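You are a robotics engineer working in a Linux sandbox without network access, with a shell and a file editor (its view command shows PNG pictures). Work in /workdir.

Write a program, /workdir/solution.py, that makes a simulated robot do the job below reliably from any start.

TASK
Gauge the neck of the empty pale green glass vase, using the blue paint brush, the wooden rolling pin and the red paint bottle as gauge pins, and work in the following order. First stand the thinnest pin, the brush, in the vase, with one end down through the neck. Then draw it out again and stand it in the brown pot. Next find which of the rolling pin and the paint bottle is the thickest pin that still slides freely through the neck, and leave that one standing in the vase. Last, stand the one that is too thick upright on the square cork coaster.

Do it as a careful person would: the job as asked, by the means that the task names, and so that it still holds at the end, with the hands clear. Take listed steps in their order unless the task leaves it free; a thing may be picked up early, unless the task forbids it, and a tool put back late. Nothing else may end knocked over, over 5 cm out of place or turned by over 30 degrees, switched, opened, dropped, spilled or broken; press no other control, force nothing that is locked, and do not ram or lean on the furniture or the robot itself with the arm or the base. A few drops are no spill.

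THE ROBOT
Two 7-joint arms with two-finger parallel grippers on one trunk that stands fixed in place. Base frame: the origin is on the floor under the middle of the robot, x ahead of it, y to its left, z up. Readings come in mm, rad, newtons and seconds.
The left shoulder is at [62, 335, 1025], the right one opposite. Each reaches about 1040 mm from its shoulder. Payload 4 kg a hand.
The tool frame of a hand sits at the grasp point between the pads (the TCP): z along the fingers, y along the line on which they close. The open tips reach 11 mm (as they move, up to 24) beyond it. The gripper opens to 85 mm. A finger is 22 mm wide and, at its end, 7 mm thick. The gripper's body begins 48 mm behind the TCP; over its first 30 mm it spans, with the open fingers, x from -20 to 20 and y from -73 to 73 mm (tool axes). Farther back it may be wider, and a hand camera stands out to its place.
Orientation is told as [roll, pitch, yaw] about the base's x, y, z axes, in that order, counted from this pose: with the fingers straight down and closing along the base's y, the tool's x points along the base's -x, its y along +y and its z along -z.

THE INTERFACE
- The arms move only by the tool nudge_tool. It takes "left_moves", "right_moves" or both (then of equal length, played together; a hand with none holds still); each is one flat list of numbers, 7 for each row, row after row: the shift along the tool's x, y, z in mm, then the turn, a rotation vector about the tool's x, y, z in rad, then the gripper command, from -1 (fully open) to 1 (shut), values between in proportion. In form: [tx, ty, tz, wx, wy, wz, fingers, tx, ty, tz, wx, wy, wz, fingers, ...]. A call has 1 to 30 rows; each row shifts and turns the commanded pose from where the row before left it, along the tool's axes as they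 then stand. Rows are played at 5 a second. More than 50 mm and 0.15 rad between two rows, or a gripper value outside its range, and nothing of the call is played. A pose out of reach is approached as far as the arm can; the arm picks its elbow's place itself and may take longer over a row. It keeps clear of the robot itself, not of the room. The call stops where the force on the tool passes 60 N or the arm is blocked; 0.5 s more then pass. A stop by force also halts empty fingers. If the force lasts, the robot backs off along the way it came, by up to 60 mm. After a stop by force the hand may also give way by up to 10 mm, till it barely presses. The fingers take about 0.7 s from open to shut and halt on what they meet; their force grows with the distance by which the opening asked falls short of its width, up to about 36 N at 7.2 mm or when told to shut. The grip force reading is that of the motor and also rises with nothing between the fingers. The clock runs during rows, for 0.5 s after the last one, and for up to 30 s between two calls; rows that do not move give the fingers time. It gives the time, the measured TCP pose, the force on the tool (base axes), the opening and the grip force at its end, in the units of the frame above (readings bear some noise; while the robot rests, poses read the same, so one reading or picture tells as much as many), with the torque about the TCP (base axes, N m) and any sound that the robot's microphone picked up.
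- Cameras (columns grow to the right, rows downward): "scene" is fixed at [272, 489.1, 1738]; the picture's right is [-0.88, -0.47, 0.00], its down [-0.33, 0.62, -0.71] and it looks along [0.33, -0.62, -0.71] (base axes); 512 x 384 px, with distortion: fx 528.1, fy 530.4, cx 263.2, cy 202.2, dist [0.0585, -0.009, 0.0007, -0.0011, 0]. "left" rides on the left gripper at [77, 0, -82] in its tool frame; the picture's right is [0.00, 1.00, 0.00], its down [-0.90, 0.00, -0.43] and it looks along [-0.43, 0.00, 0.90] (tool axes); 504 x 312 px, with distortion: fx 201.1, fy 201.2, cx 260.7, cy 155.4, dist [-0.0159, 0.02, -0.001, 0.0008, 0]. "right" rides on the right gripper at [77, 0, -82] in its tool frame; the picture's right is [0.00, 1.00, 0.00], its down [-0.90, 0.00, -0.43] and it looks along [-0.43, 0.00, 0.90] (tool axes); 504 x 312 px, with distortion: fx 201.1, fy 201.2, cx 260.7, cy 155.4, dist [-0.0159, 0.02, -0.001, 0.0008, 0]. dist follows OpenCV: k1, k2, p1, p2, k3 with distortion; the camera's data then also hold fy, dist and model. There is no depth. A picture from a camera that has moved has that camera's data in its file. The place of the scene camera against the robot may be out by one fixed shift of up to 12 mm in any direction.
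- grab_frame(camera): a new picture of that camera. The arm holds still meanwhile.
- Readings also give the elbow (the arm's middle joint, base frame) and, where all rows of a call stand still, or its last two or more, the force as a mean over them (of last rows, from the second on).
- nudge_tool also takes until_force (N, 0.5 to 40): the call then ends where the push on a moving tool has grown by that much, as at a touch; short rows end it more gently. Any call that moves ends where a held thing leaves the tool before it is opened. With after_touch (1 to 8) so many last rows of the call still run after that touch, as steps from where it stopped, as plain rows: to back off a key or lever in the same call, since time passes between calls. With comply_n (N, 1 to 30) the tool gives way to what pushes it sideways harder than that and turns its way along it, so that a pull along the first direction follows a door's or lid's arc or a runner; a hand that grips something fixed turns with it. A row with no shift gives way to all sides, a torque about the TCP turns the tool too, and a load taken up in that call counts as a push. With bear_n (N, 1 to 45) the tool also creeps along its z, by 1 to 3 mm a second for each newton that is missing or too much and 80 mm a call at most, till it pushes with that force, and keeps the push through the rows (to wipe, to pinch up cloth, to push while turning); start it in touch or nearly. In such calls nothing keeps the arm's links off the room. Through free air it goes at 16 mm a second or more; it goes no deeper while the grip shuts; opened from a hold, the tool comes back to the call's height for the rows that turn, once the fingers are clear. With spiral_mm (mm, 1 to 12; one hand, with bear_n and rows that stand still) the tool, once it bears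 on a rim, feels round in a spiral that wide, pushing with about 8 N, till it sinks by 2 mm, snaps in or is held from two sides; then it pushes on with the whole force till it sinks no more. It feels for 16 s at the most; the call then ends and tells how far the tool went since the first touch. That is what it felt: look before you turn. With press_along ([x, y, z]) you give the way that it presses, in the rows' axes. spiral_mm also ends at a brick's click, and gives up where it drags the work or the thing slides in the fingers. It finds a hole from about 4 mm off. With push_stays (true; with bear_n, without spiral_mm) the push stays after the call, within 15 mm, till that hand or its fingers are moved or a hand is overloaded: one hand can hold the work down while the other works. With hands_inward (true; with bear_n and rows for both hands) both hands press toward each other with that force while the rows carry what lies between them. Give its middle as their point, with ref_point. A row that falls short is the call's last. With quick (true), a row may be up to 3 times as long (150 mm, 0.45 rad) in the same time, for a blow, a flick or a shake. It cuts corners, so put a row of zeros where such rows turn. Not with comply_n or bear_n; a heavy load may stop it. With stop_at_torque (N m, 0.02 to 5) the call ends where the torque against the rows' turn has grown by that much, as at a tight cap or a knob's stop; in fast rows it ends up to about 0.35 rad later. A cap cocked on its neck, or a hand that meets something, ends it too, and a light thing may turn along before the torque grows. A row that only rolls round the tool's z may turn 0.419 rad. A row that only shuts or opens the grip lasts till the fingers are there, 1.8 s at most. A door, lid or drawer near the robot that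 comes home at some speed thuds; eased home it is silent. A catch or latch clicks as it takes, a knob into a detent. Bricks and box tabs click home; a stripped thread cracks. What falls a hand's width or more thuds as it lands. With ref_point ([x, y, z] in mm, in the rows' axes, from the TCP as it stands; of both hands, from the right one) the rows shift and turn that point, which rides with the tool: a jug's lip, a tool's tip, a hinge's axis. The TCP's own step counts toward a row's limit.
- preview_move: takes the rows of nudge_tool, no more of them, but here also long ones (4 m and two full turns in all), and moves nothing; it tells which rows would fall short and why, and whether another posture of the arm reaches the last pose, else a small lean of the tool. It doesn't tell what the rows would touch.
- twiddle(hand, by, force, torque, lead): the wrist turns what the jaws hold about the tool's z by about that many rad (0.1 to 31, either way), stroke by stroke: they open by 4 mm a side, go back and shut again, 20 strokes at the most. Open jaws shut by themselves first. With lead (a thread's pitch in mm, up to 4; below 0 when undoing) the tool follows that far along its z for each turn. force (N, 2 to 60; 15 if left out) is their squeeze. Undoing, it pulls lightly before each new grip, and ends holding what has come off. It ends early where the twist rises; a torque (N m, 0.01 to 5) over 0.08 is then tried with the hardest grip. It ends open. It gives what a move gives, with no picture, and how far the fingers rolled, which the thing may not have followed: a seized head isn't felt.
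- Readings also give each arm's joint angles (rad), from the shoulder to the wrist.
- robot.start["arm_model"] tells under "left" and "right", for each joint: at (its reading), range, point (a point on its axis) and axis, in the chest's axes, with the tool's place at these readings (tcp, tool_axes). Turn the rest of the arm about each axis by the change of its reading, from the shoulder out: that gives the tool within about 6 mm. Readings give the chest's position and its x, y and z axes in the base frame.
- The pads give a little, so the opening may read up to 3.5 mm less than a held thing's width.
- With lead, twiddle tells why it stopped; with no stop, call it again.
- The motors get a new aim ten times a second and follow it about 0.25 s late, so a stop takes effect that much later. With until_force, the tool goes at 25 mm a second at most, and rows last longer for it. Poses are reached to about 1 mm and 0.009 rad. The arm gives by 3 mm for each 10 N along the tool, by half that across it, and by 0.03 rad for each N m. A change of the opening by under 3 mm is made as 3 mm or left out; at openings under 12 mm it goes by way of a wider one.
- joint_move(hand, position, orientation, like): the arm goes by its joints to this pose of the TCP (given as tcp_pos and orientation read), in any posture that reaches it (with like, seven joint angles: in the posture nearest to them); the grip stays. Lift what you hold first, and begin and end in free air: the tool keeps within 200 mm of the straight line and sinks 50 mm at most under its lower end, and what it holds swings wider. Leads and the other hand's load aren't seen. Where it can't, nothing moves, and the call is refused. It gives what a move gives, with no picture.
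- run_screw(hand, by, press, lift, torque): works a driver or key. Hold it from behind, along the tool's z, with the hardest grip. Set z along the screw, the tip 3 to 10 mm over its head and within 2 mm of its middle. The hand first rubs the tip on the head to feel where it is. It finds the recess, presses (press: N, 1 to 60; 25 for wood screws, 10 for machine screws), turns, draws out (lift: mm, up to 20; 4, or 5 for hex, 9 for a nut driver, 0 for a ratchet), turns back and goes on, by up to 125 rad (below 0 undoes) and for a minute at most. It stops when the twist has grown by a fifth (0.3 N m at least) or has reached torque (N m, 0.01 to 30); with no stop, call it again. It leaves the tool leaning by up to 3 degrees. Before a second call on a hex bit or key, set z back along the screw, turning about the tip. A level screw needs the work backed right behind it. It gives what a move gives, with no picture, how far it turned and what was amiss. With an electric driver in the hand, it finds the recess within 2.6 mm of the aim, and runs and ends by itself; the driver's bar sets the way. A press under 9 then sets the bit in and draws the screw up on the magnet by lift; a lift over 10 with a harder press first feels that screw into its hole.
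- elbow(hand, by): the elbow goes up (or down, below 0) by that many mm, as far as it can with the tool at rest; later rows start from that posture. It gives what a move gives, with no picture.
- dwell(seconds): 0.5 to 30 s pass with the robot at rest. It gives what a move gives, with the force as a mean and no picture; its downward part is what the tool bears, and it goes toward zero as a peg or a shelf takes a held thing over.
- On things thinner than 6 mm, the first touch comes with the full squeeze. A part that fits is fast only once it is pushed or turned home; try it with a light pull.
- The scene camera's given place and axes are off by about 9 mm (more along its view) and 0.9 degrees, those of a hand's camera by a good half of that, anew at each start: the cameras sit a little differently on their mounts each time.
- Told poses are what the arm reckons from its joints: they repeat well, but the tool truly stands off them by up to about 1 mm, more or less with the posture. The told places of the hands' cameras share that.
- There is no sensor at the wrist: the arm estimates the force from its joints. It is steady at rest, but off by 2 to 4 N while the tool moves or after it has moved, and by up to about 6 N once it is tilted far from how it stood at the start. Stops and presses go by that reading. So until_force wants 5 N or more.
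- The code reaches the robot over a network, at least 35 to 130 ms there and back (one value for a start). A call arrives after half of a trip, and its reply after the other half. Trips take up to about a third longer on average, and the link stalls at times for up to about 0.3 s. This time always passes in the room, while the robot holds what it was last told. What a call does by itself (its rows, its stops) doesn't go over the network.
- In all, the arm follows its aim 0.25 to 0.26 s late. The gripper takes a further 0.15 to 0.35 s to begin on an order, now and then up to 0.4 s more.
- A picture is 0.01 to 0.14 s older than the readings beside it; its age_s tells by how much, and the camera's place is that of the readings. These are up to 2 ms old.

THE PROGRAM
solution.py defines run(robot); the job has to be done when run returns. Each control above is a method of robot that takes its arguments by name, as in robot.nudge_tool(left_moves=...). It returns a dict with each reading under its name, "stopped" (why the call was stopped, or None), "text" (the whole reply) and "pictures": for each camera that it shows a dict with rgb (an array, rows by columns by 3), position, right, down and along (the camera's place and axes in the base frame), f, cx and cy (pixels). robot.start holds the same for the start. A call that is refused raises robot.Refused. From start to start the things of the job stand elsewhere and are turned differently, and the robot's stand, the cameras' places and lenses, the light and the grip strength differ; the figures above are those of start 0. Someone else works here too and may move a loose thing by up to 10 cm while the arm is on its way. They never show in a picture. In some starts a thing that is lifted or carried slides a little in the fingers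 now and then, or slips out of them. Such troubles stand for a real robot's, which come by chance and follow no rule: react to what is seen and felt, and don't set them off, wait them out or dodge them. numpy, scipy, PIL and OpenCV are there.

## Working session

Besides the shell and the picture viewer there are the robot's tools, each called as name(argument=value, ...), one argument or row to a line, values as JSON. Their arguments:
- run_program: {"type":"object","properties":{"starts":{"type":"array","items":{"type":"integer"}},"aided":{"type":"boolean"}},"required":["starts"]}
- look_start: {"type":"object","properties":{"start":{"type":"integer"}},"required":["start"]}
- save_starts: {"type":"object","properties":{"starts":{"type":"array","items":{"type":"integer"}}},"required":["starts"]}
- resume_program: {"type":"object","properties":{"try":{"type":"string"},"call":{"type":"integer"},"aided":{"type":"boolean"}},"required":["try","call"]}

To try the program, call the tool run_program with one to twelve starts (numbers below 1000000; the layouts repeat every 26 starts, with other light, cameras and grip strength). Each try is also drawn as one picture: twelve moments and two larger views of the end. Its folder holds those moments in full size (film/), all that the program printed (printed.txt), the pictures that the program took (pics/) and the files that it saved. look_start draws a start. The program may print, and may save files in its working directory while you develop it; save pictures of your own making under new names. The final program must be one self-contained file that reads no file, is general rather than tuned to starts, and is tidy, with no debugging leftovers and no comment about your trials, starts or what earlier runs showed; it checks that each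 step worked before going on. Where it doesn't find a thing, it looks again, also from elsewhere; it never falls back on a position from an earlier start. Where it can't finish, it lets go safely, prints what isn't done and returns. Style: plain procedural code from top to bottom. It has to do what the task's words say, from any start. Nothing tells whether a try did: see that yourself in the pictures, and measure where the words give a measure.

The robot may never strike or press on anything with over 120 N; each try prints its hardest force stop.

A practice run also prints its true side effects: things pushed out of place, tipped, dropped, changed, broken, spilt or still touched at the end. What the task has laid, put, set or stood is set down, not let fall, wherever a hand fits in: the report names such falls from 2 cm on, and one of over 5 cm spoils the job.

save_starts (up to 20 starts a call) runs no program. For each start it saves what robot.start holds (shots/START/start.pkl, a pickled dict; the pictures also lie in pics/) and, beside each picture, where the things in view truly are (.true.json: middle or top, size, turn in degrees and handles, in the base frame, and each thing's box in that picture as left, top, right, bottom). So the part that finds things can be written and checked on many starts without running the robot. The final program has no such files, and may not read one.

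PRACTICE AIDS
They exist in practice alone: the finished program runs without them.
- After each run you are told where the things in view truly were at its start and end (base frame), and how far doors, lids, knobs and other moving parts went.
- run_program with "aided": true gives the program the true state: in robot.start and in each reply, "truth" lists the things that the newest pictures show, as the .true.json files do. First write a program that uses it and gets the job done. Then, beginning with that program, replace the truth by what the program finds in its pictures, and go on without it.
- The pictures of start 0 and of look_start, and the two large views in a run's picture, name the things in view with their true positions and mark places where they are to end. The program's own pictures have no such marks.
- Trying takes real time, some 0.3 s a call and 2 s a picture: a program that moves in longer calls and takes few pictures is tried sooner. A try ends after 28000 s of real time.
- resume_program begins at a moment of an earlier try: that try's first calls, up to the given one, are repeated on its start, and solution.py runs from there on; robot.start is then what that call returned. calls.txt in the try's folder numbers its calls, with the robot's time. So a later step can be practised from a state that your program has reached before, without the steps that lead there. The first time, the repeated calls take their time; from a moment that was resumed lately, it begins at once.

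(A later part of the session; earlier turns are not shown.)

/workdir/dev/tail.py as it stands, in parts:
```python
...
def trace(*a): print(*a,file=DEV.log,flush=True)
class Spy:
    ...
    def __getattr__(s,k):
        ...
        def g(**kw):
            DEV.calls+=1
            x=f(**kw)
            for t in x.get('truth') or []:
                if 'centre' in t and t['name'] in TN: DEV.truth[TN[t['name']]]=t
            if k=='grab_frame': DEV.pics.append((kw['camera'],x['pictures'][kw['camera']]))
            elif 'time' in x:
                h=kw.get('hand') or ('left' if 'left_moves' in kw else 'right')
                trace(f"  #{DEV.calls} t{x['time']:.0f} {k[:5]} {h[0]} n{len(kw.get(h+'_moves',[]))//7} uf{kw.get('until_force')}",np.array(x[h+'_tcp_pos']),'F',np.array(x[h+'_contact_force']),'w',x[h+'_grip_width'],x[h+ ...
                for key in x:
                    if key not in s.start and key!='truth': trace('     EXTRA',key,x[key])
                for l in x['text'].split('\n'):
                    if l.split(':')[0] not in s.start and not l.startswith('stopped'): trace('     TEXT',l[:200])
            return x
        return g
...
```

View /workdir/runs/009_start4/film.png

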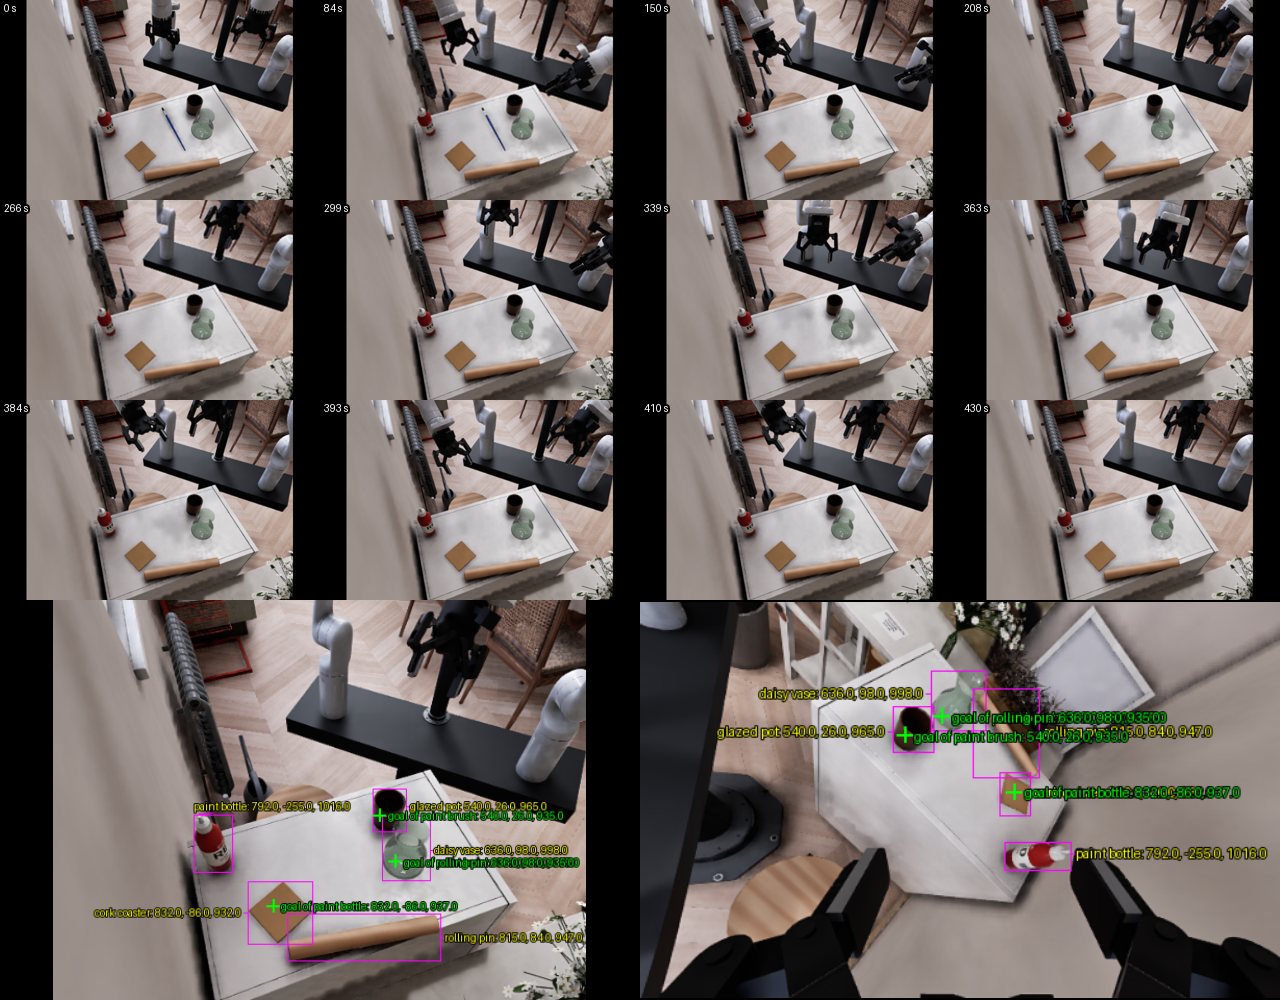

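```bash
cd /workdir; python - <<'E'
s=open('/workdir/dev/tail.py').read()
a=s.index("                for key in x:");b=s.index("            return x")
s=s[:a]+"""                if x.get('heard'): trace('     HEARD',x['heard'])
"""+s[b:]
s=s.replace("""            x=f(**kw)
""","""            try: x=f(**kw)
            except s.Refused as e:
                trace('  REFUSED',k,e,{a:np.round(b,2).tolist() if a!='hand' else b for a,b in kw.items() if 'moves' not in a});raise
""")
open('/workdir/dev/tail.py','w').write(s)
E
cat > dev/tr.sh <<'E'
#!/bin/bash
grep -v 'EXTRA\|TEXT' runs/$1/trace.txt | grep -B${2:-8} -A${3:-1} -m${4:-4} '^!  \(stand\|bottle_is\)' | cut -c1-${W:-250}
E
dev/tr.sh 009_start2 12 1 3; echo;  dev/tr.sh 009_start5 8 12 3; echo; dev/tr.sh 009_start0 8 8 1; echo; dev/tr.sh 009_start3 3 0 4; tail -12 runs/009_start2/calls.txt | cut -c1-300
```

```text
  #44 t89 joint r n0 ufNone [ 519.  -188.5 1135.5] F [-0.7 -1.   1.6] w 85.3 0.1 q [ 0.   0.2  0.   1.5 -0.5  1.2  0.7] 
  #45 t92 joint r n0 ufNone [ 582.5  -32.4 1027.2] F [ 0.5 -0.1  1.4] w 85.3 0.0 q [ 0.5  0.5  0.   1.2 -0.   1.1  0.1] 
LOOK 2 #48 1.9s pot [0,0,-3] s0.78 d0.3 | vas [0,1,-3] s0.87 d0.2 | coa [2,0,-3] s0.92 d0.3 | bot [2,0,-3] s0.85 d0.5 t0/0 | rol [1,1,-3] s0.99 d0.5 t90/9 | bru [-1,0,-3] s0.91 d0.4 t90/0
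  #49 t95 nudge r n1 ufNone [ 582.5  -32.7 1027.3] F [ 0.6 -0.1  1.4] w 27.7 0.1 q [ 0.5  0.5  0.   1.2 -0.   1.1  0.1] 
  #50 t96 nudge r n2 ufNone [ 582.4  -32.7 1027.2] F [ 0.6 -0.1  1.4] w 27.7 0.1 q [ 0.5  0.5  0.   1.2 -0.   1.1  0.1] 
  #51 t99 nudge r n15 uf9.0 [597.7 -24.5 959.5] F [0.5 0.9 1.4] w 27.7 0.0 q [ 0.5  0.6 -0.   1.3 -0.   1.   0.1] 
> feel_down ['right', 16] # 51
  #52 t102 nudge r n20 uf5.0 [597.7 -24.6 955.6] F [-0.3 -0.4  2.1] w 27.7 0.1 q [ 0.5  0.6 -0.   1.3 -0.   0.9  0.1] stopped in row 12 (right hand): the force on the tool changed by as much as was asked; the commanded pose now lies on the row's li
< feel_down True
  #53 t103 nudge r n1 ufNone [597.9 -24.4 956.6] F [-0.9  0.2  1.1] w 27.7 0.0 q [ 0.5  0.6 -0.   1.3 -0.   0.9  0.1] 
LOOK 3 #56 1.7s pot [-1,1,-3] s0.72 d0.4 | vas [0,1,-3] s0.95 d0.3 | coa [3,-1,-3] s0.87 d0.2 | bot [0,2,-3] s0.70 d1.0 t0/0 | rol [1,1,-3] s1.00 d0.5 t90/9 | bru [-2,-2,-2] s0.76 d0.5 t90/30
!  pick the brush has moved
!  stand the brush has moved
> back_off ['left'] # 56
--
LOOK 6 #77 1.7s pot [0,0,-3] s0.71 d0.5 | vas [1,0,-3] s0.65 d0.2 | coa [3,-2,-3] s0.86 d0.4 | bot [2,-1,-3] s0.47 d3.6 t0/0 | rol [2,0,-3] s0.86 d0.8 t90/9 | bru [2,0,-2] s0.76 d0.5 t90/30
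  #78 t132 nudge r n1 ufNone [634.8  52.6 956.8] F [-1.5  0.8  0.9] w 7.2 23.9 q [ 0.6  0.8 -0.   1.   0.   1.1 -0.1] 
  #79 t133 nudge r n2 ufNone [634.8  52.6 956.9] F [-1.5  0.6  1. ] w 7.2 23.5 q [ 0.6  0.8 -0.   1.   0.   1.1 -0.1] 
  #80 t137 nudge r n15 uf13.0 [ 635.    52.5 1027. ] F [-0.1 -0.6 -0.5] w 7.2 24.1 q [ 0.6  0.8 -0.   0.8  0.   1.3 -0.1] 
> carry ['vase'] # 80
> watch ['left'] # 80
  #81 t139 joint l n0 ufNone [ 441.   308.3 1141. ] F [-0.3 -2.   1.4] w 85.3 0.1 q [-0.4 -0.1  0.4  2.2 -1.2  1.2  1.6] 
  #82 t142 joint l n0 ufNone [ 330.8  372.4 1229.3] F [-0.8 -0.7  0. ] w 85.3 0.0 q [-0.5 -0.4  0.8  2.3 -1.1  1.5  1.2] 
< watch True
  #83 t145 joint r n0 ufNone [ 679.4  -43.5 1094.1] F [ 1.1 -2.2 -2.4] w 7.2 23.8 q [ 0.8  0.7  0.1  0.9  0.8  1.3 -1. ] 
  #84 t148 joint r n0 ufNone [ 682.8    7.2 1288.9] F [ 1.7 -3.2 -3.5] w 7.2 23.4 q [ 1.   0.7  0.1  1.1  1.6  1.3 -1.8] 
!  carry the right arm refused a move: it found no way there; nothing moved
!  stand the right arm refused a move: it found no way there; nothing moved
> back_off ['left'] # 85
  #86 t149 nudge l n1 ufNone [ 330.8  372.4 1229.4] F [-0.9 -0.5  0.4] w 85.3 0.0 q [-0.5 -0.4  0.8  2.3 -1.1  1.5  1.2] 
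  #87 t150 nudge l n2 ufNone [ 330.8  372.4 1229.4] F [-1.  -0.3  0.4] w 85.3 0.1 q [-0.5 -0.4  0.8  2.3 -1.1  1.5  1.2] 
> back_off ['right'] # 87
> stand ['brush', 'vase'] # 87
> carry ['vase'] # 87
> watch ['left'] # 87
  #88 t153 joint l n0 ufNone [ 359.7  347.9 1321.8] F [-0.9 -0.1  0.3] w 85.3 0.1 q [-0.5 -0.5  0.3  1.9 -1.   1.4  0.5] 
< watch True
!  carry the right arm refused a move: it found no way there; nothing moved
!  stand the right arm refused a move: it found no way there; nothing moved
> back_off ['left'] # 89

  #183 t304 nudge r n1 ufNone [664.4   1.4 962.1] F [0.1 0.7 2. ] w 33.6 20.0 q [ 0.5  0.8 -0.   1.   0.   1.1  0.4] 
  #184 t305 nudge r n2 ufNone [664.4   1.4 962.1] F [1.2 1.2 0.7] w 33.6 19.6 q [ 0.5  0.8 -0.   1.   0.   1.1  0.4] 
  #185 t308 nudge r n14 uf13.0 [ 664.8    1.8 1032.2] F [-1.2  1.  -1.6] w 33.6 19.6 q [ 0.5  0.8 -0.   0.8  0.   1.3  0.4] 
> carry ['vase'] # 185
> watch ['left'] # 185
  #186 t312 joint l n0 ufNone [ 355.5  246.8 1283.3] F [-0.5  3.4  2.4] w 85.0 0.2 q [ 0.3 -0.7  0.3  2.  -0.6  0.8  1.6] 
< watch True
!  carry the right arm refused a move: it found no way there; nothing moved
!  stand the right arm refused a move: it found no way there; nothing moved
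> back_off ['left'] # 187
  #188 t313 nudge l n1 ufNone [ 355.8  246.7 1283.1] F [-0.5  3.3  2.2] w 85.0 0.0 q [ 0.3 -0.7  0.3  2.  -0.6  0.8  1.6] 
  #189 t314 nudge l n2 ufNone [ 355.8  246.8 1283.2] F [-0.3  3.3  2.2] w 85.0 0.0 q [ 0.3 -0.7  0.3  2.  -0.6  0.8  1.6] 
> back_off ['right'] # 189
> stand ['rolling pin', 'vase'] # 189
> carry ['vase'] # 189
> watch ['left'] # 189
  #190 t315 joint l n0 ufNone [ 355.8  246.7 1283.2] F [-0.5  3.2  2.2] w 85.0 0.1 q [ 0.3 -0.7  0.3  2.  -0.6  0.8  1.6] 
< watch True
  #191 t318 joint r n0 ufNone [ 650.    22.6 1121.3] F [-1.7  0.4 -1.6] w 33.6 20.2 q [ 0.3  0.6 -0.   0.9 -0.5  1.2 -0.3] 
  #192 t321 joint r n0 ufNone [ 661.5    7.9 1275.7] F [-0.4  1.8 -2.7] w 33.6 19.8 q [ 0.1  0.5  0.   1.  -1.1  1.2 -1. ] 
  #193 t323 joint r n0 ufNone [ 572.2  107.9 1273.2] F [-0.3  0.2 -1.7] w 33.6 19.9 q [ 0.3  0.4 -0.   1.3 -1.4  1.1 -1.5] 

  #209 t338 nudge r n2 ufNone [ 436.5   71.1 1201.1] F [-0.3 -0.9  1. ] w 84.7 0.0 q [ 1.1  0.1 -0.   1.8  1.1  0.8 -1.4] 
LOOK 22 #212 2.4s pot [-2,0,-1] s0.88 d0.5 | vas [0,0,-1] s0.94 d0.3 | coa [-3,1,-1] s0.94 d0.6 | bot [-1,-1,-1] s0.86 d0.5 t0/0 | rol [0,0,-1] s0.77 d0.5 t179/90 | bru [1,-3,-3] s0.90 d2.7 t36/73
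> stand ['bottle', 'coaster'] # 212
LOOK 23 #215 1.9s pot [-2,0,-1] s0.88 d0.5 | vas [0,1,-1] s0.95 d0.3 | coa [-3,1,-1] s0.94 d0.6 | bot [-1,-1,-1] s0.86 d0.5 t0/0 | rol [0,0,-1] s0.78 d0.5 t179/90 | bru [1,-3,-3] s0.90 d2.7 t36/73
> pick ['bottle', 'coaster'] # 215
> plan_pick ['bottle', 'coaster'] # 215
  plan right c1.3 h98 dip-0 up e0 r15
!  pick the right arm found no free way
!  stand the right arm found no free way
> back_off ['left'] # 215
  #216 t342 nudge l n1 ufNone [ 349.1  293.7 1282.6] F [-2.   2.   1.8] w 85.0 0.2 q [-0.1 -0.4  0.5  1.9 -0.9  1.5  0.8] 
  #217 t342 nudge l n2 ufNone [ 349.1  293.7 1282.6] F [-2.   2.   1.7] w 85.0 0.0 q [-0.1 -0.4  0.5  1.9 -0.9  1.5  0.8] 
> back_off ['right'] # 217
  #218 t343 nudge r n1 ufNone [ 436.5   71.1 1201.1] F [-0.2 -0.9  1.1] w 84.7 0.0 q [ 1.1  0.1 -0.   1.8  1.1  0.8 -1.4] 
  #219 t344 nudge r n2 ufNone [ 436.5   71.1 1201.1] F [-0.3 -0.9  1.1] w 84.7 0.2 q [ 1.1  0.1 -0.   1.8  1.1  0.8 -1.4] 
> stand ['bottle', 'coaster'] # 219
LOOK 24 #222 1.9s pot [-2,0,-1] s0.88 d0.5 | vas [0,1,-1] s0.94 d0.3 | coa [-3,1,-1] s0.94 d0.6 | bot [-1,-1,-1] s0.86 d0.5 t0/0 | rol [0,0,-1] s0.78 d0.5 t179/90 | bru [1,-4,-3] s0.90 d2.7 t36/73

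  #166 t264 joint r n0 ufNone [ 735.9   -0.8 1027.6] F [ 0.9  0.9 -1.6] w 84.8 0.1 q [ 0.3  0.8 -0.   0.8 -0.4  1.1  1.3] 
LOOK 18 #169 1.6s pot [0,0,-1] s0.82 d0.4 | vas [1,-2,-1] s0.83 d0.3 | coa [-1,-3,-1] s0.57 d0.8 | bot [0,-3,-1] s0.86 d0.4 t0/0 | rol [0,-2,-1] s0.95 d0.4 t90/0 | bru [8,-2,11] s1.00 d5.3 t154/59
!  pick the brush has moved
!  stand the brush has moved
--
  #195 t296 joint r n0 ufNone [ 651.5  246.5 1275.4] F [ 1.8  0.  -3.8] w 32.8 21.9 q [ 0.5  0.8 -1.   0.7  1.1  0.9  2.7] 
LOOK 22 #198 1.7s pot [0,-1,-1] s0.87 d0.4 | vas [0,-1,-1] s0.96 d0.4 | coa [0,-3,-1] s0.89 d0.7 | bot [0,-2,-1] s0.82 d0.9 t0/0 | rol* [0,-1,1] s0.93 d0.4 t178/92 | bru [2,-3,-3] s0.94 d1.5 t143/59
!  carry the brush has moved
!  stand the brush has moved
--
  #225 t341 joint r n0 ufNone [ 875.9  -51.9 1027. ] F [ 3.1  1.1 -2.1] w 85.3 0.1 q [ 0.5  1.  -0.   1.4 -0.6 -0.9  0.5] 
LOOK 26 #228 1.6s pot UNSEEN [0,0,-1] s0.00 d30.0 | vas [1,-2,-1] s0.97 d0.6 | coa UNSEEN [-1,-3,-1] s0.12 d9.3 | bot [-1,-1,-1] s0.55 d0.7 t0/0 | rol [-12,13,-10] s0.93 d2.9 t19/90 | bru UNSEEN [2,-4,-4] s0.00 d9.6 t143/59
!  pick the rolling pin has moved
!  stand the rolling pin has moved
--
  #257 t379 joint r n0 ufNone [ 798.9 -170.4 1102. ] F [ 2.6  1.7 -5.1] w 48.1 21.5 q [ 0.6  0.8  0.   1.6 -1.1 -1.1  0.7] 
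LOOK 31 #260 1.6s pot [0,-1,-1] s0.83 d0.5 | vas [0,-1,-1] s0.87 d0.3 | coa [0,-3,-1] s0.94 d0.7 | bot* [-1,-1,0] s0.73 d1.8 t0/0 | rol [1,-2,0] s0.68 d0.7 t1/90 | bru UNSEEN [3,-4,-3] s0.35 d9.5 t142/59
!  carry the rolling pin has moved
!  stand the rolling pin has moved
99 165.4 s joint_move
100 166.3 s nudge_tool
101 167.4 s nudge_tool
102 168.4 s joint_move
103 169.5 s nudge_tool
104 170.6 s nudge_tool
105 171.6 s joint_move
106 172.6 s nudge_tool
107 173.6 s nudge_tool
108 174.6 s joint_move
109 175.6 s nudge_tool
110 176.6 s nudge_tool
```

```bash
cd /workdir; ls; wc -l src/*.py dev/*.py; cat build.sh; cat src/a_base.py
```

```text
build.sh
dev
pics
runs
shots
solution.py
src
start0
   200 src/a_base.py
    75 src/b_kin.py
   124 src/c_clear.py
   159 src/d_move.py
   241 src/e_see.py
   119 src/f_find.py
   137 src/f_look.py
   178 src/g_plan.py
   151 src/h_handle.py
    99 src/i_job.py
    29 dev/col.py
    97 dev/common.py
    71 dev/exp_head.py
    23 dev/kin0.py
    43 dev/kin1.py
    11 dev/mont.py
    13 dev/summ.py
    31 dev/survey_tail.py
     7 dev/t1.py
     4 dev/t2.py
    21 dev/t3.py
     9 dev/t4.py
    45 dev/t5.py
    11 dev/t6.py
    16 dev/t7.py
    15 dev/t8.py
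    56 dev/tail.py
  1985 total
#!/bin/bash
cd /workdir
python - "$@" <<'P'
import glob,sys
parts=[open(f).read().strip('\n') for f in sorted(glob.glob('src/[a-y]_*.py'))]
s='\n\n\n'.join(parts)+'\n'
for f in sys.argv[1:]: s+=open(f).read()
open('solution.py','w').write(s)
compile(s,'solution.py','exec')
P
"""Gauge the neck of a glass vase with a brush, a rolling pin and a paint bottle.

Lengths are in mm and angles in rad. A pose is a 4 x 4 matrix in the base frame.
The frame of a thing sits in the middle of its foot, with z along its axis.
"""
import itertools
import warnings
from types import SimpleNamespace

import cv2
import numpy as np
from scipy.sparse.csgraph import dijkstra
from scipy.spatial.distance import cdist
from scipy.spatial.transform import Rotation

HANDS = ("left", "right")
CAMERAS = HANDS + ("scene",)
OTHER = {"left": "right", "right": "left"}
X, Y, Z = np.eye(3)
FINGERS_DOWN = np.diag([-1.0, 1.0, -1.0])
OPEN = 85.0

# Outlines of the round things, as (height, radius) from the foot up.
PROFILE = {
    "brush": [(0, 2), (130, 4.4), (180, 4.2), (208, 3.4), (217, 4.4), (230, 0.5)],
    "rolling pin": [(0, 15.5), (2, 17), (278, 17), (280, 15.5)],
    "bottle": [(0, 21.4), (4, 22.2), (80, 24.6), (106, 24.7), (116, 22.9), (134, 13), (153, 13), (156, 4), (172, 2.5)],
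    "vase": [(0, 19), (15, 36.2), (28, 41.9), (42, 42), (56, 41), (70, 36), (84, 28.9), (98, 24), (108, 24),
             (122, 27.7), (136, 33.2)],
    "pot": [(0, 30.9), (35, 30.5), (60, 33), (70, 34.4)],
}
# The parts of each thing that show a telling colour, as colour and range of heights.
COLOURS = {
    "brush": [("blue", 0, 180), ("dark", 208, 230)],
    "rolling pin": [("wood", 0, 280)],
    "bottle": [("red", 0, 18), ("red", 85, 132)],
    "vase": [("green", 0, 136)],
    "pot": [("dark", 0, 70)],
    "coaster": [("cork", 0, 4)],
}
PINS = ("brush", "rolling pin", "bottle")
THINGS = ("pot", "vase", "coaster", "bottle", "rolling pin", "brush")
COASTER_HALF, COASTER_TOP = 45.0, 4.0
VESSELS = ("vase", "pot")
VESSEL_FLOOR = 5.0
# The height and the inner radius of each vessel's narrowest opening.
NECK = {"vase": (103.0, 22.0), "pot": (70.0, 31.0)}
# How far off the middle the brush's foot comes to rest, and how far the brush then leans.
BRUSH_LEAN = {"vase": (13.0, 0.28), "pot": (22.0, 0.6)}

# Heights of the grasp over the pin's lower end, how far the TCP stays back from the pin's axis,
# and by how many degrees the fingers point toward that end.
GRASPS = {"brush": ((172,), 14, (-30, -15, 0, 15, 30, 45)),
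          "rolling pin": ((175, 200, 225), 6, (-30, -15, 0, 15, 30, 42)),
          "bottle": ((98,), 0, (-15, 0, 15, 30, 42))}
GRIP_WIDTH = {"brush": 8.0, "rolling pin": 34.0, "bottle": 49.0}
TIP_ROOM = {"brush": 0.8, "rolling pin": 4.0, "bottle": 4.0}
HOVER, LIFT = 75.0, 70.0
# The bottle is too short to be lowered to the vase's floor; its foot is tried down to this height.
BOTTLE_TRIAL = 85.0

# The cabinet's frame sits in the middle of its top, with x toward the wall.
CABINET_HALF = np.array([300.0, 183.0])
CABINET_HEIGHT = 930.0
WALL_GAP = 5.0
SEAMS = ((-281.0, -164.8), (291.0, 164.8))

# The first views of the room in front: hand, spot looked at, distance, and heading, dip and roll in degrees.
SURVEY = (("left", (650, 60), 560, -50, 50, 0), ("right", (680, -20), 400, 10, 60, 80),
          ("right", (720, -80), 360, 20, 72, 0), ("right", (680, -20), 400, 40, 55, -70),
          ("right", (680, -20), 560, 45, 50, 0), ("left", (640, 60), 400, -20, 60, -80),
          ("left", (600, 100), 360, -30, 72, 0), ("left", (640, 40), 400, -45, 55, 70),
          ("left", (650, 60), 560, -50, 50, 0))

# Forces in N that count as a sought touch and as running into something.
TOUCH, GUARD = 5.0, 9.0
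TRIES = 10

EDGE_NOISE = 1.0
# How freely a fit may shift a thing along and turn it about three axes.
RESTING = (30, 30, 0.01, 1e-5, 1e-5, 0.3)
LEANING = (4, 4, 3, 0.08, 0.08, 0.08)
GRIPPED = (3, 0.3, 3, 0.005, 0.04, 0.005)


class Trouble(Exception):
    """A step did not work out."""


# ---------------------------------------------------------------- geometry

def unit(vectors):
    return vectors / np.maximum(np.linalg.norm(vectors, axis=-1, keepdims=True), 1e-12)


def turn(rotation_vectors):
    vectors = np.asarray(rotation_vectors, float)
    matrices = Rotation.from_rotvec(vectors.reshape(-1, 3)).as_matrix()
    return matrices.reshape(vectors.shape[:-1] + (3, 3))


def about(axis, angles):
    return turn(np.asarray(angles, float)[..., None] * axis)


def turn_vector(matrices):
    vectors = Rotation.from_matrix(matrices.reshape(-1, 3, 3)).as_rotvec()
    return vectors.reshape(matrices.shape[:-2] + (3,))


def frame(position=(0, 0, 0), rotation=np.eye(3)):
    position, rotation = np.asarray(position, float), np.asarray(rotation, float)
    pose = np.zeros(np.broadcast_shapes(position.shape[:-1], rotation.shape[:-2]) + (4, 4))
    pose[..., :3, :3], pose[..., :3, 3], pose[..., 3, 3] = rotation, position, 1
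    return pose


def spin(axis, angles):
    return frame(rotation=about(axis, angles))


def inverse(pose):
    rotation = np.swapaxes(pose[..., :3, :3], -1, -2)
    return frame(-(rotation @ pose[..., :3, 3:])[..., 0], rotation)


def apply(pose, points):
    return points @ np.swapaxes(pose[..., :3, :3], -1, -2) + pose[..., None, :3, 3]


def shifted(pose, shift):
    return frame(pose[..., :3, 3] + shift, pose[..., :3, :3])


def along(position, axis):
    """Poses at these positions whose z points along these axes."""
    axis = unit(np.asarray(axis, float))
    heading = np.arctan2(axis[..., 1], axis[..., 0])
    tilt = np.arccos(np.clip(axis[..., 2], -1, 1))
    return frame(position, about(Z, heading) @ about(Y, tilt))


def between(start, end, count):
    """So many poses in even steps from just after the start up to the end."""
    shares = np.linspace(0, 1, count + 1)[1:, None]
    twist = turn_vector(end[..., :3, :3] @ np.swapaxes(start[..., :3, :3], -1, -2))
    position = start[..., None, :3, 3] + (end - start)[..., None, :3, 3] * shares
    return frame(position, turn(twist[..., None, :] * shares) @ start[..., None, :3, :3])


def swung(rotation, axis):
    """The rotation turned by the shortest way so that its z points along the axis."""
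    hinge = np.cross(rotation[..., 2], axis)
    return about(unit(hinge), np.arctan2(np.linalg.norm(hinge, axis=-1), rotation[..., 2] @ axis)) @ rotation


def grid(*values):
    """All combinations of the values, as one array for each kind of value."""
    return [column.ravel() for column in np.meshgrid(*values, indexing="ij")]


def length_of(name):
    return COASTER_TOP if name == "coaster" else PROFILE[name][-1][0]


def radius_at(name, height):
    return np.interp(height, *np.transpose(PROFILE[name]))


def radius_of(name):
    return COASTER_HALF * 2 ** 0.5 if name == "coaster" else max(r for _, r in PROFILE[name])


def upended(name):
    """The frame at a thing's other end."""
    return frame(Z * length_of(name), about(X, np.pi))


def tilt_of(pose):
    return np.arccos(np.clip(pose[..., 2, 2], -1, 1))


def tilt_of_axis(pose):
    """The tilt from upright, whichever end is up."""
    return np.arccos(np.clip(np.abs(pose[..., 2, 2]), 0, 1))


def axis_points(name, pose, count=2):
    return apply(pose, np.linspace(0, length_of(name), count)[:, None] * Z)


def apart(name, pose, other):
    """How far the ends of a thing lie from each other in two poses."""
    ends, other_ends = axis_points(name, pose), axis_points(name, other)
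    distance = np.linalg.norm(ends - other_ends, axis=-1).max(-1)
    if name == "rolling pin":
        return np.minimum(distance, np.linalg.norm(ends - other_ends[..., ::-1, :], axis=-1).max(-1))
    return distance
```

```bash
cd /workdir; cat src/b_kin.py src/c_clear.py src/d_move.py
```

```text
# ---------------------------------------------------------------- kinematics

def read_arm(start, hand):
    """The arm's joint axes and tool pose, with all joints at zero."""
    model, chest = start["arm_model"][hand], np.array(start["chest position"])
    tool_axes = Rotation.from_matrix(np.transpose(model["tool_axes"])).as_matrix()
    arm = SimpleNamespace(axes=unit(np.array(model["axis"])), points=model["point"] + chest,
                          tool=frame(model["tcp"] + chest, tool_axes), limits=np.array(model["range"]))
    tool, points, axes = forward(arm, -np.array([model["at"]]))
    arm.tool, arm.points, arm.axes = tool[0], points[0], axes[0]
    return arm


def forward(arm, joints):
    """Tool poses, joint points and joint axes for rows of joint angles."""
    rotation, shift = np.tile(np.eye(3), (len(joints), 1, 1)), np.zeros((len(joints), 3))
    points, axes = np.empty((2, len(joints), 7, 3))
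    sines, versines = np.sin(joints)[..., None, None], 1 - np.cos(joints)[..., None, None]
    for i in range(7):
        points[:, i], axes[:, i] = rotation @ arm.points[i] + shift, rotation @ arm.axes[i]
        skew = np.cross(np.eye(3), arm.axes[i])
        rotation = rotation @ (np.eye(3) + sines[:, i] * skew + versines[:, i] * (skew @ skew))
        shift = points[:, i] - rotation @ arm.points[i]
    return frame(shift, rotation) @ arm.tool, points, axes


def euler_zyz(rotation, sign):
    return np.stack([np.arctan2(sign * rotation[:, 1, 2], sign * rotation[:, 0, 2]),
                     sign * np.arccos(np.clip(rotation[:, 2, 2], -1, 1)),
                     np.arctan2(sign * rotation[:, 2, 1], -sign * rotation[:, 2, 0])], axis=1)


def rough_joints(arm, tools, swivel, wrist_sign):
    """Joint angles in closed form, neglecting the links' small side offsets."""
    shoulder = np.append(arm.points[5, :2], arm.points[1, 2])
    upper, fore = np.diff(arm.points[[1, 3, 5], 2])
    reach = tools[:, :3, 3] - tools[:, :3, 2] * (arm.tool[2, 3] - arm.points[5, 2]) - shoulder
    span = np.linalg.norm(reach, axis=1)
    elbow = np.arccos(np.clip((span ** 2 - upper ** 2 - fore ** 2) / (2 * upper * fore), -1, 1))
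    lean = np.arccos(reach[:, 2] / span) - np.arctan2(fore * np.sin(elbow), upper + fore * np.cos(elbow))
    heading = np.arctan2(reach[:, 1], reach[:, 0])
    upper_arm = about(unit(reach), swivel) @ about(Z, heading) @ about(Y, lean)
    first = euler_zyz(upper_arm, np.where(upper_arm[:, 2, 0] <= 0, 1, -1))
    rest = np.swapaxes(upper_arm @ about(Y, elbow), 1, 2) @ tools[:, :3, :3] @ arm.tool[:3, :3].T
    return np.column_stack([first, elbow, euler_zyz(rest, wrist_sign)]) * np.sign(arm.axes.sum(axis=1))


def track(arm, joints, tools, rounds=3):
    """Take the joints to nearby tool poses by the least joint motion; also says which got there."""
    for done in range(rounds + 1):
        now, points, axes = forward(arm, joints)
        error = np.hstack([(tools[..., :3, 3] - now[:, :3, 3]) / 300,
                           turn_vector(tools[..., :3, :3] @ np.swapaxes(now[:, :3, :3], 1, 2))])
        if done == rounds:
            return joints, np.abs(error).max(axis=1) < 0.002
        slopes = np.concatenate([np.cross(axes, now[:, None, :3, 3] - points) / 300, axes], axis=2)
        normal = np.swapaxes(slopes, 1, 2) @ slopes + 1e-4 * np.eye(6)
        joints = joints + np.clip((slopes @ np.linalg.solve(normal, error[..., None]))[..., 0], -0.3, 0.3)


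def strain(arm, joints):
    """0 for an easy posture, 1 and more close to a joint's end or to a straight elbow or wrist."""
    room = np.minimum(joints - arm.limits[:, 0], arm.limits[:, 1] - joints).min(axis=-1)
    terms = [(0.4 - room) / 0.32, (0.7 - joints[..., 3]) / 0.4, (0.6 - np.abs(joints[..., 5])) / 0.35]
    return np.maximum(np.max(terms, axis=0), 0)


def postures(arm, tools):
    """Rough joint angles that reach the tool poses, and the index of the pose that each reaches."""
    index, swivel, sign = grid(np.arange(len(tools)), np.radians([-50, -25, 0, 25, 50]), [-1, 1])
    joints = rough_joints(arm, tools[index], swivel, sign)
    good = strain(arm, joints) < 1
    return joints[good], index[good]


# ---------------------------------------------------------------- clearance

def tip_reach(opening):
    """How far the finger tips stand beyond the TCP."""
    return np.sqrt(57.15 ** 2 - (opening / 2 - 4.9) ** 2) - 32.6


def pad_spheres(opening):
    """Spheres, as rows of x, y, z and radius in the tool frame, that cover the finger pads."""
    return np.array([(x, side * (opening / 2 + 5), tip_reach(opening) - back, 5.5)
                     for x in (-6, 6) for side in (-1, 1) for back in (5, 18, 31)])


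def body_spheres(opening):
    """Spheres that cover the finger links, the gripper's body, its cameras and the wrist."""
    knuckle = np.array([opening / 2 + 14, tip_reach(opening) - 50])
    crank = np.array([58, -72 - 20 * opening / OPEN])
    paired = [(x, *link, 14) for x in (-6, 6) for link in (knuckle, (knuckle + crank) / 2, crank)]
    paired += [(0, opening / 4 + 10, tip_reach(opening) - 68, 19), (0, 18, -88, 26),
               (80, 10, -100, 21), (54, 28, -155, 25), (-36, 8, -104, 22)]
    single = [(0, 0, z, 42) for z in (-122, -150, -185, -220, -250)]
    single += [(55, 0, -117, 12), (54, 0, -155, 25), (0, 0, -280, 50), (0, 0, -310, 64)]
    return np.array(paired + [(x, -y, z, r) for x, y, z, r in paired] + single)


def thing_spheres(name, pose, count=14):
    radius = radius_of(name)
    heights = np.linspace(radius, length_of(name) - 4 if name == "bottle" else length_of(name) - radius, count)
    return np.column_stack([apply(pose, heights[:, None] * Z), radius_at(name, heights) + 1])


def placed(poses, spheres):
    centres = apply(poses, spheres[:, :3])
    return np.concatenate([centres, np.broadcast_to(spheres[:, 3:], centres.shape[:-1] + (1,))], axis=-1)


def link_spheres(points):
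    """Spheres that cover the upper arm and the forearm, from the joints' points."""
    shares = np.linspace(0, 1, 6)[:, None]
    upper = points[:, 1:2] + (points[:, 3:4] - points[:, 1:2]) * shares
    fore = points[:, 3:4] + (points[:, 5:6] - points[:, 3:4]) * shares[1:-1]
    radii = np.broadcast_to(np.array([68, 54, 52, 52, 56, 70, 58, 50, 46, 48.0])[:, None], (len(points), 10, 1))
    return np.concatenate([np.concatenate([upper, fore], axis=1), radii], axis=-1)


def arm_spheres(arm, joints, on_tool):
    tools, points, _ = forward(arm, joints)
    return np.concatenate([placed(tools, on_tool), link_spheres(points)], axis=1)


def solid(pose, half_sizes, radius=0.0):
    """A box about the pose, widened in its x and y by the radius: with no width, a cylinder."""
    return inverse(pose), np.array(half_sizes, float), radius


def box(pose, low, high):
    return solid(pose @ frame(np.add(low, high) / 2), np.subtract(high, low) / 2)


def thing_solids(name, pose):
    if name == "coaster":
        return [box(pose, (-COASTER_HALF, -COASTER_HALF, 0), (COASTER_HALF, COASTER_HALF, COASTER_TOP))]
    parts = {"bottle": [(0, 128, 25), (128, 172, 15)], "vase": [(0, 80, 44), (80, 136, 38)]}
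    return [solid(pose @ frame(Z * (low + high) / 2), (0, 0, (high - low) / 2), radius)
            for low, high, radius in parts.get(name, [(0, length_of(name), radius_of(name))])]


def cabinet_solid(cell):
    return box(cell.cabinet, (*-CABINET_HALF, -CABINET_HEIGHT), (*CABINET_HALF, 0))


def room_solids(cell):
    """The robot's post, the wall behind the cabinet with its sill, and the plants beyond its far side."""
    wall, side = CABINET_HALF
    return [solid(frame(), (0, 0, 2500), 60),
            box(cell.cabinet, (wall + WALL_GAP, -2000, -1000), (wall + 500, 2000, 2000)),
            box(cell.cabinet, (wall - 150, -2000, -1000), (wall + 500, -420, 150)),
            box(cell.cabinet, (-1200, side + 50, -1000), (-100, 1000, 235)),
            box(cell.cabinet, (-100, side + 70, -1000), (wall, 1000, 130)),
            box(cell.cabinet, (-1200, side, -1000), (-520, 1000, 800))]


def obstacles(cell, leave_out=()):
    """All that a hand must keep clear of, apart from the other arm."""
    if cell.cabinet is None:
        return [box(frame(), (260, -1000, 0), (1400, 1000, CABINET_HEIGHT + 220))]
    solids = room_solids(cell) + ([] if "cabinet" in leave_out else [cabinet_solid(cell)])
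    for name, pose in cell.things.items():
        if name not in leave_out and name != cell.held:
            solids += thing_solids(name, pose)
    return solids


def clearance(spheres, solids, others=None):
    """The least gap of each set of spheres to the solids and to some other spheres."""
    centres, radii = spheres[..., :3], spheres[..., 3]
    gaps = np.full(radii.shape, 1000.0)
    for to_solid, half_sizes, radius in solids:
        out = np.abs(centres @ to_solid[:3, :3].T + to_solid[:3, 3]) - half_sizes
        dx, dy, dz = out[..., 0], out[..., 1], out[..., 2]
        across = np.hypot(np.maximum(dx, 0), np.maximum(dy, 0)) + np.minimum(np.maximum(dx, dy), 0) - radius
        gap = np.hypot(np.maximum(across, 0), np.maximum(dz, 0)) + np.minimum(np.maximum(across, dz), 0)
        gaps = np.minimum(gaps, gap)
    if others is not None:
        between = cdist(centres.reshape(-1, 3), others[:, :3]) - others[:, 3]
        gaps = np.minimum(gaps, between.min(axis=1).reshape(gaps.shape))
    return (gaps - radii).min(axis=-1)


def hand_spheres(cell, hand):
    """Spheres in the tool frame that cover the hand as it is now, and what it holds."""
    opening = opening_of(cell, hand)
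    spheres = [pad_spheres(opening), body_spheres(opening)]
    if cell.held and cell.holder == hand:
        spheres.append(thing_spheres(cell.held, cell.in_hand))
    return np.vstack(spheres)


def resting_spheres(cell, hand, joints=None):
    """A whole arm as an obstacle to the other one, with some room to spare."""
    joints = joints_of(cell, hand) if joints is None else joints
    return arm_spheres(cell.arms[hand], joints[None], hand_spheres(cell, hand))[0] + [0, 0, 0, 25]


# ---------------------------------------------------------------- moving

def tool_of(cell, hand):
    rotation = Rotation.from_euler("xyz", cell.reading[hand + "_orientation"]).as_matrix()
    return frame(cell.reading[hand + "_tcp_pos"], rotation @ FINGERS_DOWN)


def joints_of(cell, hand):
    return np.array(cell.reading[hand + "_joint angles"])


def opening_of(cell, hand):
    return float(np.clip(cell.reading[hand + "_grip_width"], 0, OPEN))


def take_reading(cell, reply):
    cell.reading = reply
    if cell.held:
        name = cell.held
        cell.things[name] = tool_of(cell, cell.holder) @ cell.in_hand
        if opening_of(cell, cell.holder) < 0.3 * GRIP_WIDTH[name] or "left the" in (reply["stopped"] or ""):
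            cell.held = None
            raise Trouble(f"the {name} slipped out of the fingers")


def play(cell, hand, steps, **options):
    """Play rows of shifts and turns, with the grip as it was last ordered."""
    rows = np.column_stack([steps, np.full(len(steps), 1 - 2 * cell.asked[hand] / OPEN)])
    take_reading(cell, cell.robot.nudge_tool(**{hand + "_moves": rows.ravel().tolist()}, **options))


def set_fingers(cell, hand, opening):
    cell.asked[hand] = opening
    play(cell, hand, np.zeros((1, 6)))
    play(cell, hand, np.zeros((2, 6)))


def move_along(cell, hand, path, step=15.0, **options):
    """Move the tool straight from pose to pose, by so many mm a row; says whether it ran to the end."""
    poses = [tool_of(cell, hand)]
    for goal in path:
        way = inverse(poses[-1]) @ goal
        count = max(np.linalg.norm(way[:3, 3]) / step, np.linalg.norm(turn_vector(way[:3, :3])) / 0.05)
        poses.extend(between(poses[-1], goal, int(count) + 1))
    ways = inverse(np.array(poses[:-1])) @ np.array(poses[1:])
    steps = np.hstack([ways[:, :3, 3], turn_vector(ways[:, :3, :3])])
    for first in range(0, len(steps), 30):
        play(cell, hand, steps[first:first + 30], **options)
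        if cell.reading["stopped"]:
            return False
    return np.linalg.norm(tool_of(cell, hand)[:3, 3] - poses[-1][:3, 3]) < 4


def find_route(cell, hand, goal, alone=False, margin=25.0):
    """Postures that lead, by straight joint moves clear of everything, to the goal posture."""
    arm, start = cell.arms[hand], joints_of(cell, hand)
    on_tool, solids = hand_spheres(cell, hand), obstacles(cell)
    other_arm = None if alone else resting_spheres(cell, OTHER[hand])
    ends = np.array([start, goal])
    end_gaps = clearance(arm_spheres(arm, ends, on_tool), solids, other_arm)
    carries_bottle = cell.held == "bottle" and cell.holder == hand
    most_tilt = tilt_of(forward(arm, ends)[0] @ cell.in_hand).max() + 0.6 if carries_bottle else None

    def free(joints):
        wanted = np.minimum((end_gaps - 2 + 30 * cdist(joints, ends)).min(axis=1), margin)
        good = clearance(arm_spheres(arm, joints, on_tool), solids, other_arm) >= wanted
        if carries_bottle:
            good &= tilt_of(forward(arm, joints)[0] @ cell.in_hand) < most_tilt
        return good

    def free_between(a, b):
        return free(np.linspace(a, b, int(np.linalg.norm(b - a) / 0.025) + 3)).all()

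    if free_between(start, goal):
        return ends
    spread = cell.dice.uniform(0.05, 0.6, (500, 1)) * [1, 1, 0.6, 1, 1.3, 1.3, 1]
    nodes = start + (goal - start) * cell.dice.uniform(0, 1, (500, 1)) + spread * cell.dice.normal(size=(500, 7))
    nodes = np.clip(nodes, arm.limits[:, 0] + 0.12, arm.limits[:, 1] - 0.12)
    nodes = nodes[nodes[:, 3] > 0.3]
    nodes = np.vstack([ends, nodes[free(nodes)][:200]])
    weighted = nodes * [2, 2, 1.5, 1.5, 1, 1, 0.6]
    costs, checked = cdist(weighted, weighted) + 0.25, set()
    for _ in range(400):
        total, previous = dijkstra(costs, indices=1, return_predecessors=True)
        if not np.isfinite(total[0]):
            break
        chain = [0]
        while chain[-1] != 1:
            chain.append(previous[chain[-1]])
        for a, b in itertools.pairwise(chain):
            if (a, b) not in checked and not free_between(nodes[a], nodes[b]):
                costs[a, b] = costs[b, a] = 0
                break
            checked.add((a, b))
        else:
            return nodes[chain]
    return None


def hops(arm, start, end):
    """Cut a straight joint move into pieces over which the tool goes nearly straight."""
    for count in range(1, 12):
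        joints = np.linspace(start, end, 2 * count + 1)
        places = forward(arm, joints)[0][:, :3, 3]
        bulge = np.linalg.norm(places[1::2] - (places[:-1:2] + places[2::2]) / 2, axis=1).max()
        if bulge < 35 and np.abs(end - start).max() / count < 1.6:
            break
    return joints[2::2]


def follow_route(cell, hand, route):
    arm = cell.arms[hand]
    for joints in np.vstack([hops(arm, a, b) for a, b in itertools.pairwise(route)]):
        tool = forward(arm, joints[None])[0][0]
        rotation = Rotation.from_matrix(tool[:3, :3] @ FINGERS_DOWN)
        with warnings.catch_warnings(action="ignore"):
            orientation = rotation.as_euler("xyz").tolist()
        try:
            take_reading(cell, cell.robot.joint_move(hand=hand, position=tool[:3, 3].tolist(),
                                                     orientation=orientation, like=joints.tolist()))
        except cell.robot.Refused as reason:
            raise Trouble(f"the {hand} arm refused a move: {reason}") from None
        if np.linalg.norm(tool_of(cell, hand)[:3, 3] - tool[:3, 3]) > 12:
            raise Trouble(f"the {hand} arm was held up on its way")


def travel(cell, hand, tools, costs, coming=None):
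    """Bring the hand to the handiest of these poses; says whether it could reach one.

    It keeps out of the way of the other arm, also in that arm's coming postures.
    """
    arm, other = cell.arms[hand], OTHER[hand]
    joints, index = postures(arm, tools)
    joints, arrived = track(arm, joints, tools[index])
    costs = costs[index] + posture_cost(arm, joints) + 0.3 * np.linalg.norm(joints - joints_of(cell, hand), axis=1)
    spheres = arm_spheres(arm, joints, hand_spheres(cell, hand))
    usable = np.flatnonzero(arrived & (clearance(spheres, obstacles(cell), resting_spheres(cell, other)) > 40))
    swept = None if coming is None else arm_spheres(cell.arms[other], coming, hand_spheres(cell, other)).reshape(-1, 4)
    clear = (i for i in usable[np.argsort(costs[usable])] if clearance(spheres[i], [], swept) > 65)
    for i in itertools.islice(clear, 5):
        route = find_route(cell, hand, joints[i])
        if route is not None:
            follow_route(cell, hand, route)
            return True
    return False


def posture_cost(arm, joints):
    """Low for postures with the elbow up and room at all joints."""
    return strain(arm, joints) ** 2 + 0.5 * np.abs(np.sin(joints[:, 1]) * np.sin(joints[:, 2]))


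def view_poses(cell, hand, target, distance, heading, dip, roll):
    """Tool poses from which the hand's camera has the target a little above the middle of its picture."""
    sight = about(Z, heading) @ about(Y, dip)
    rotation = sight @ about(X, roll) @ about(Y, 0.17) @ np.column_stack([-Y, -Z, X])
    return frame(target - sight[..., 0] * np.asarray(distance)[..., None], rotation) @ inverse(cell.mounts[hand])
```

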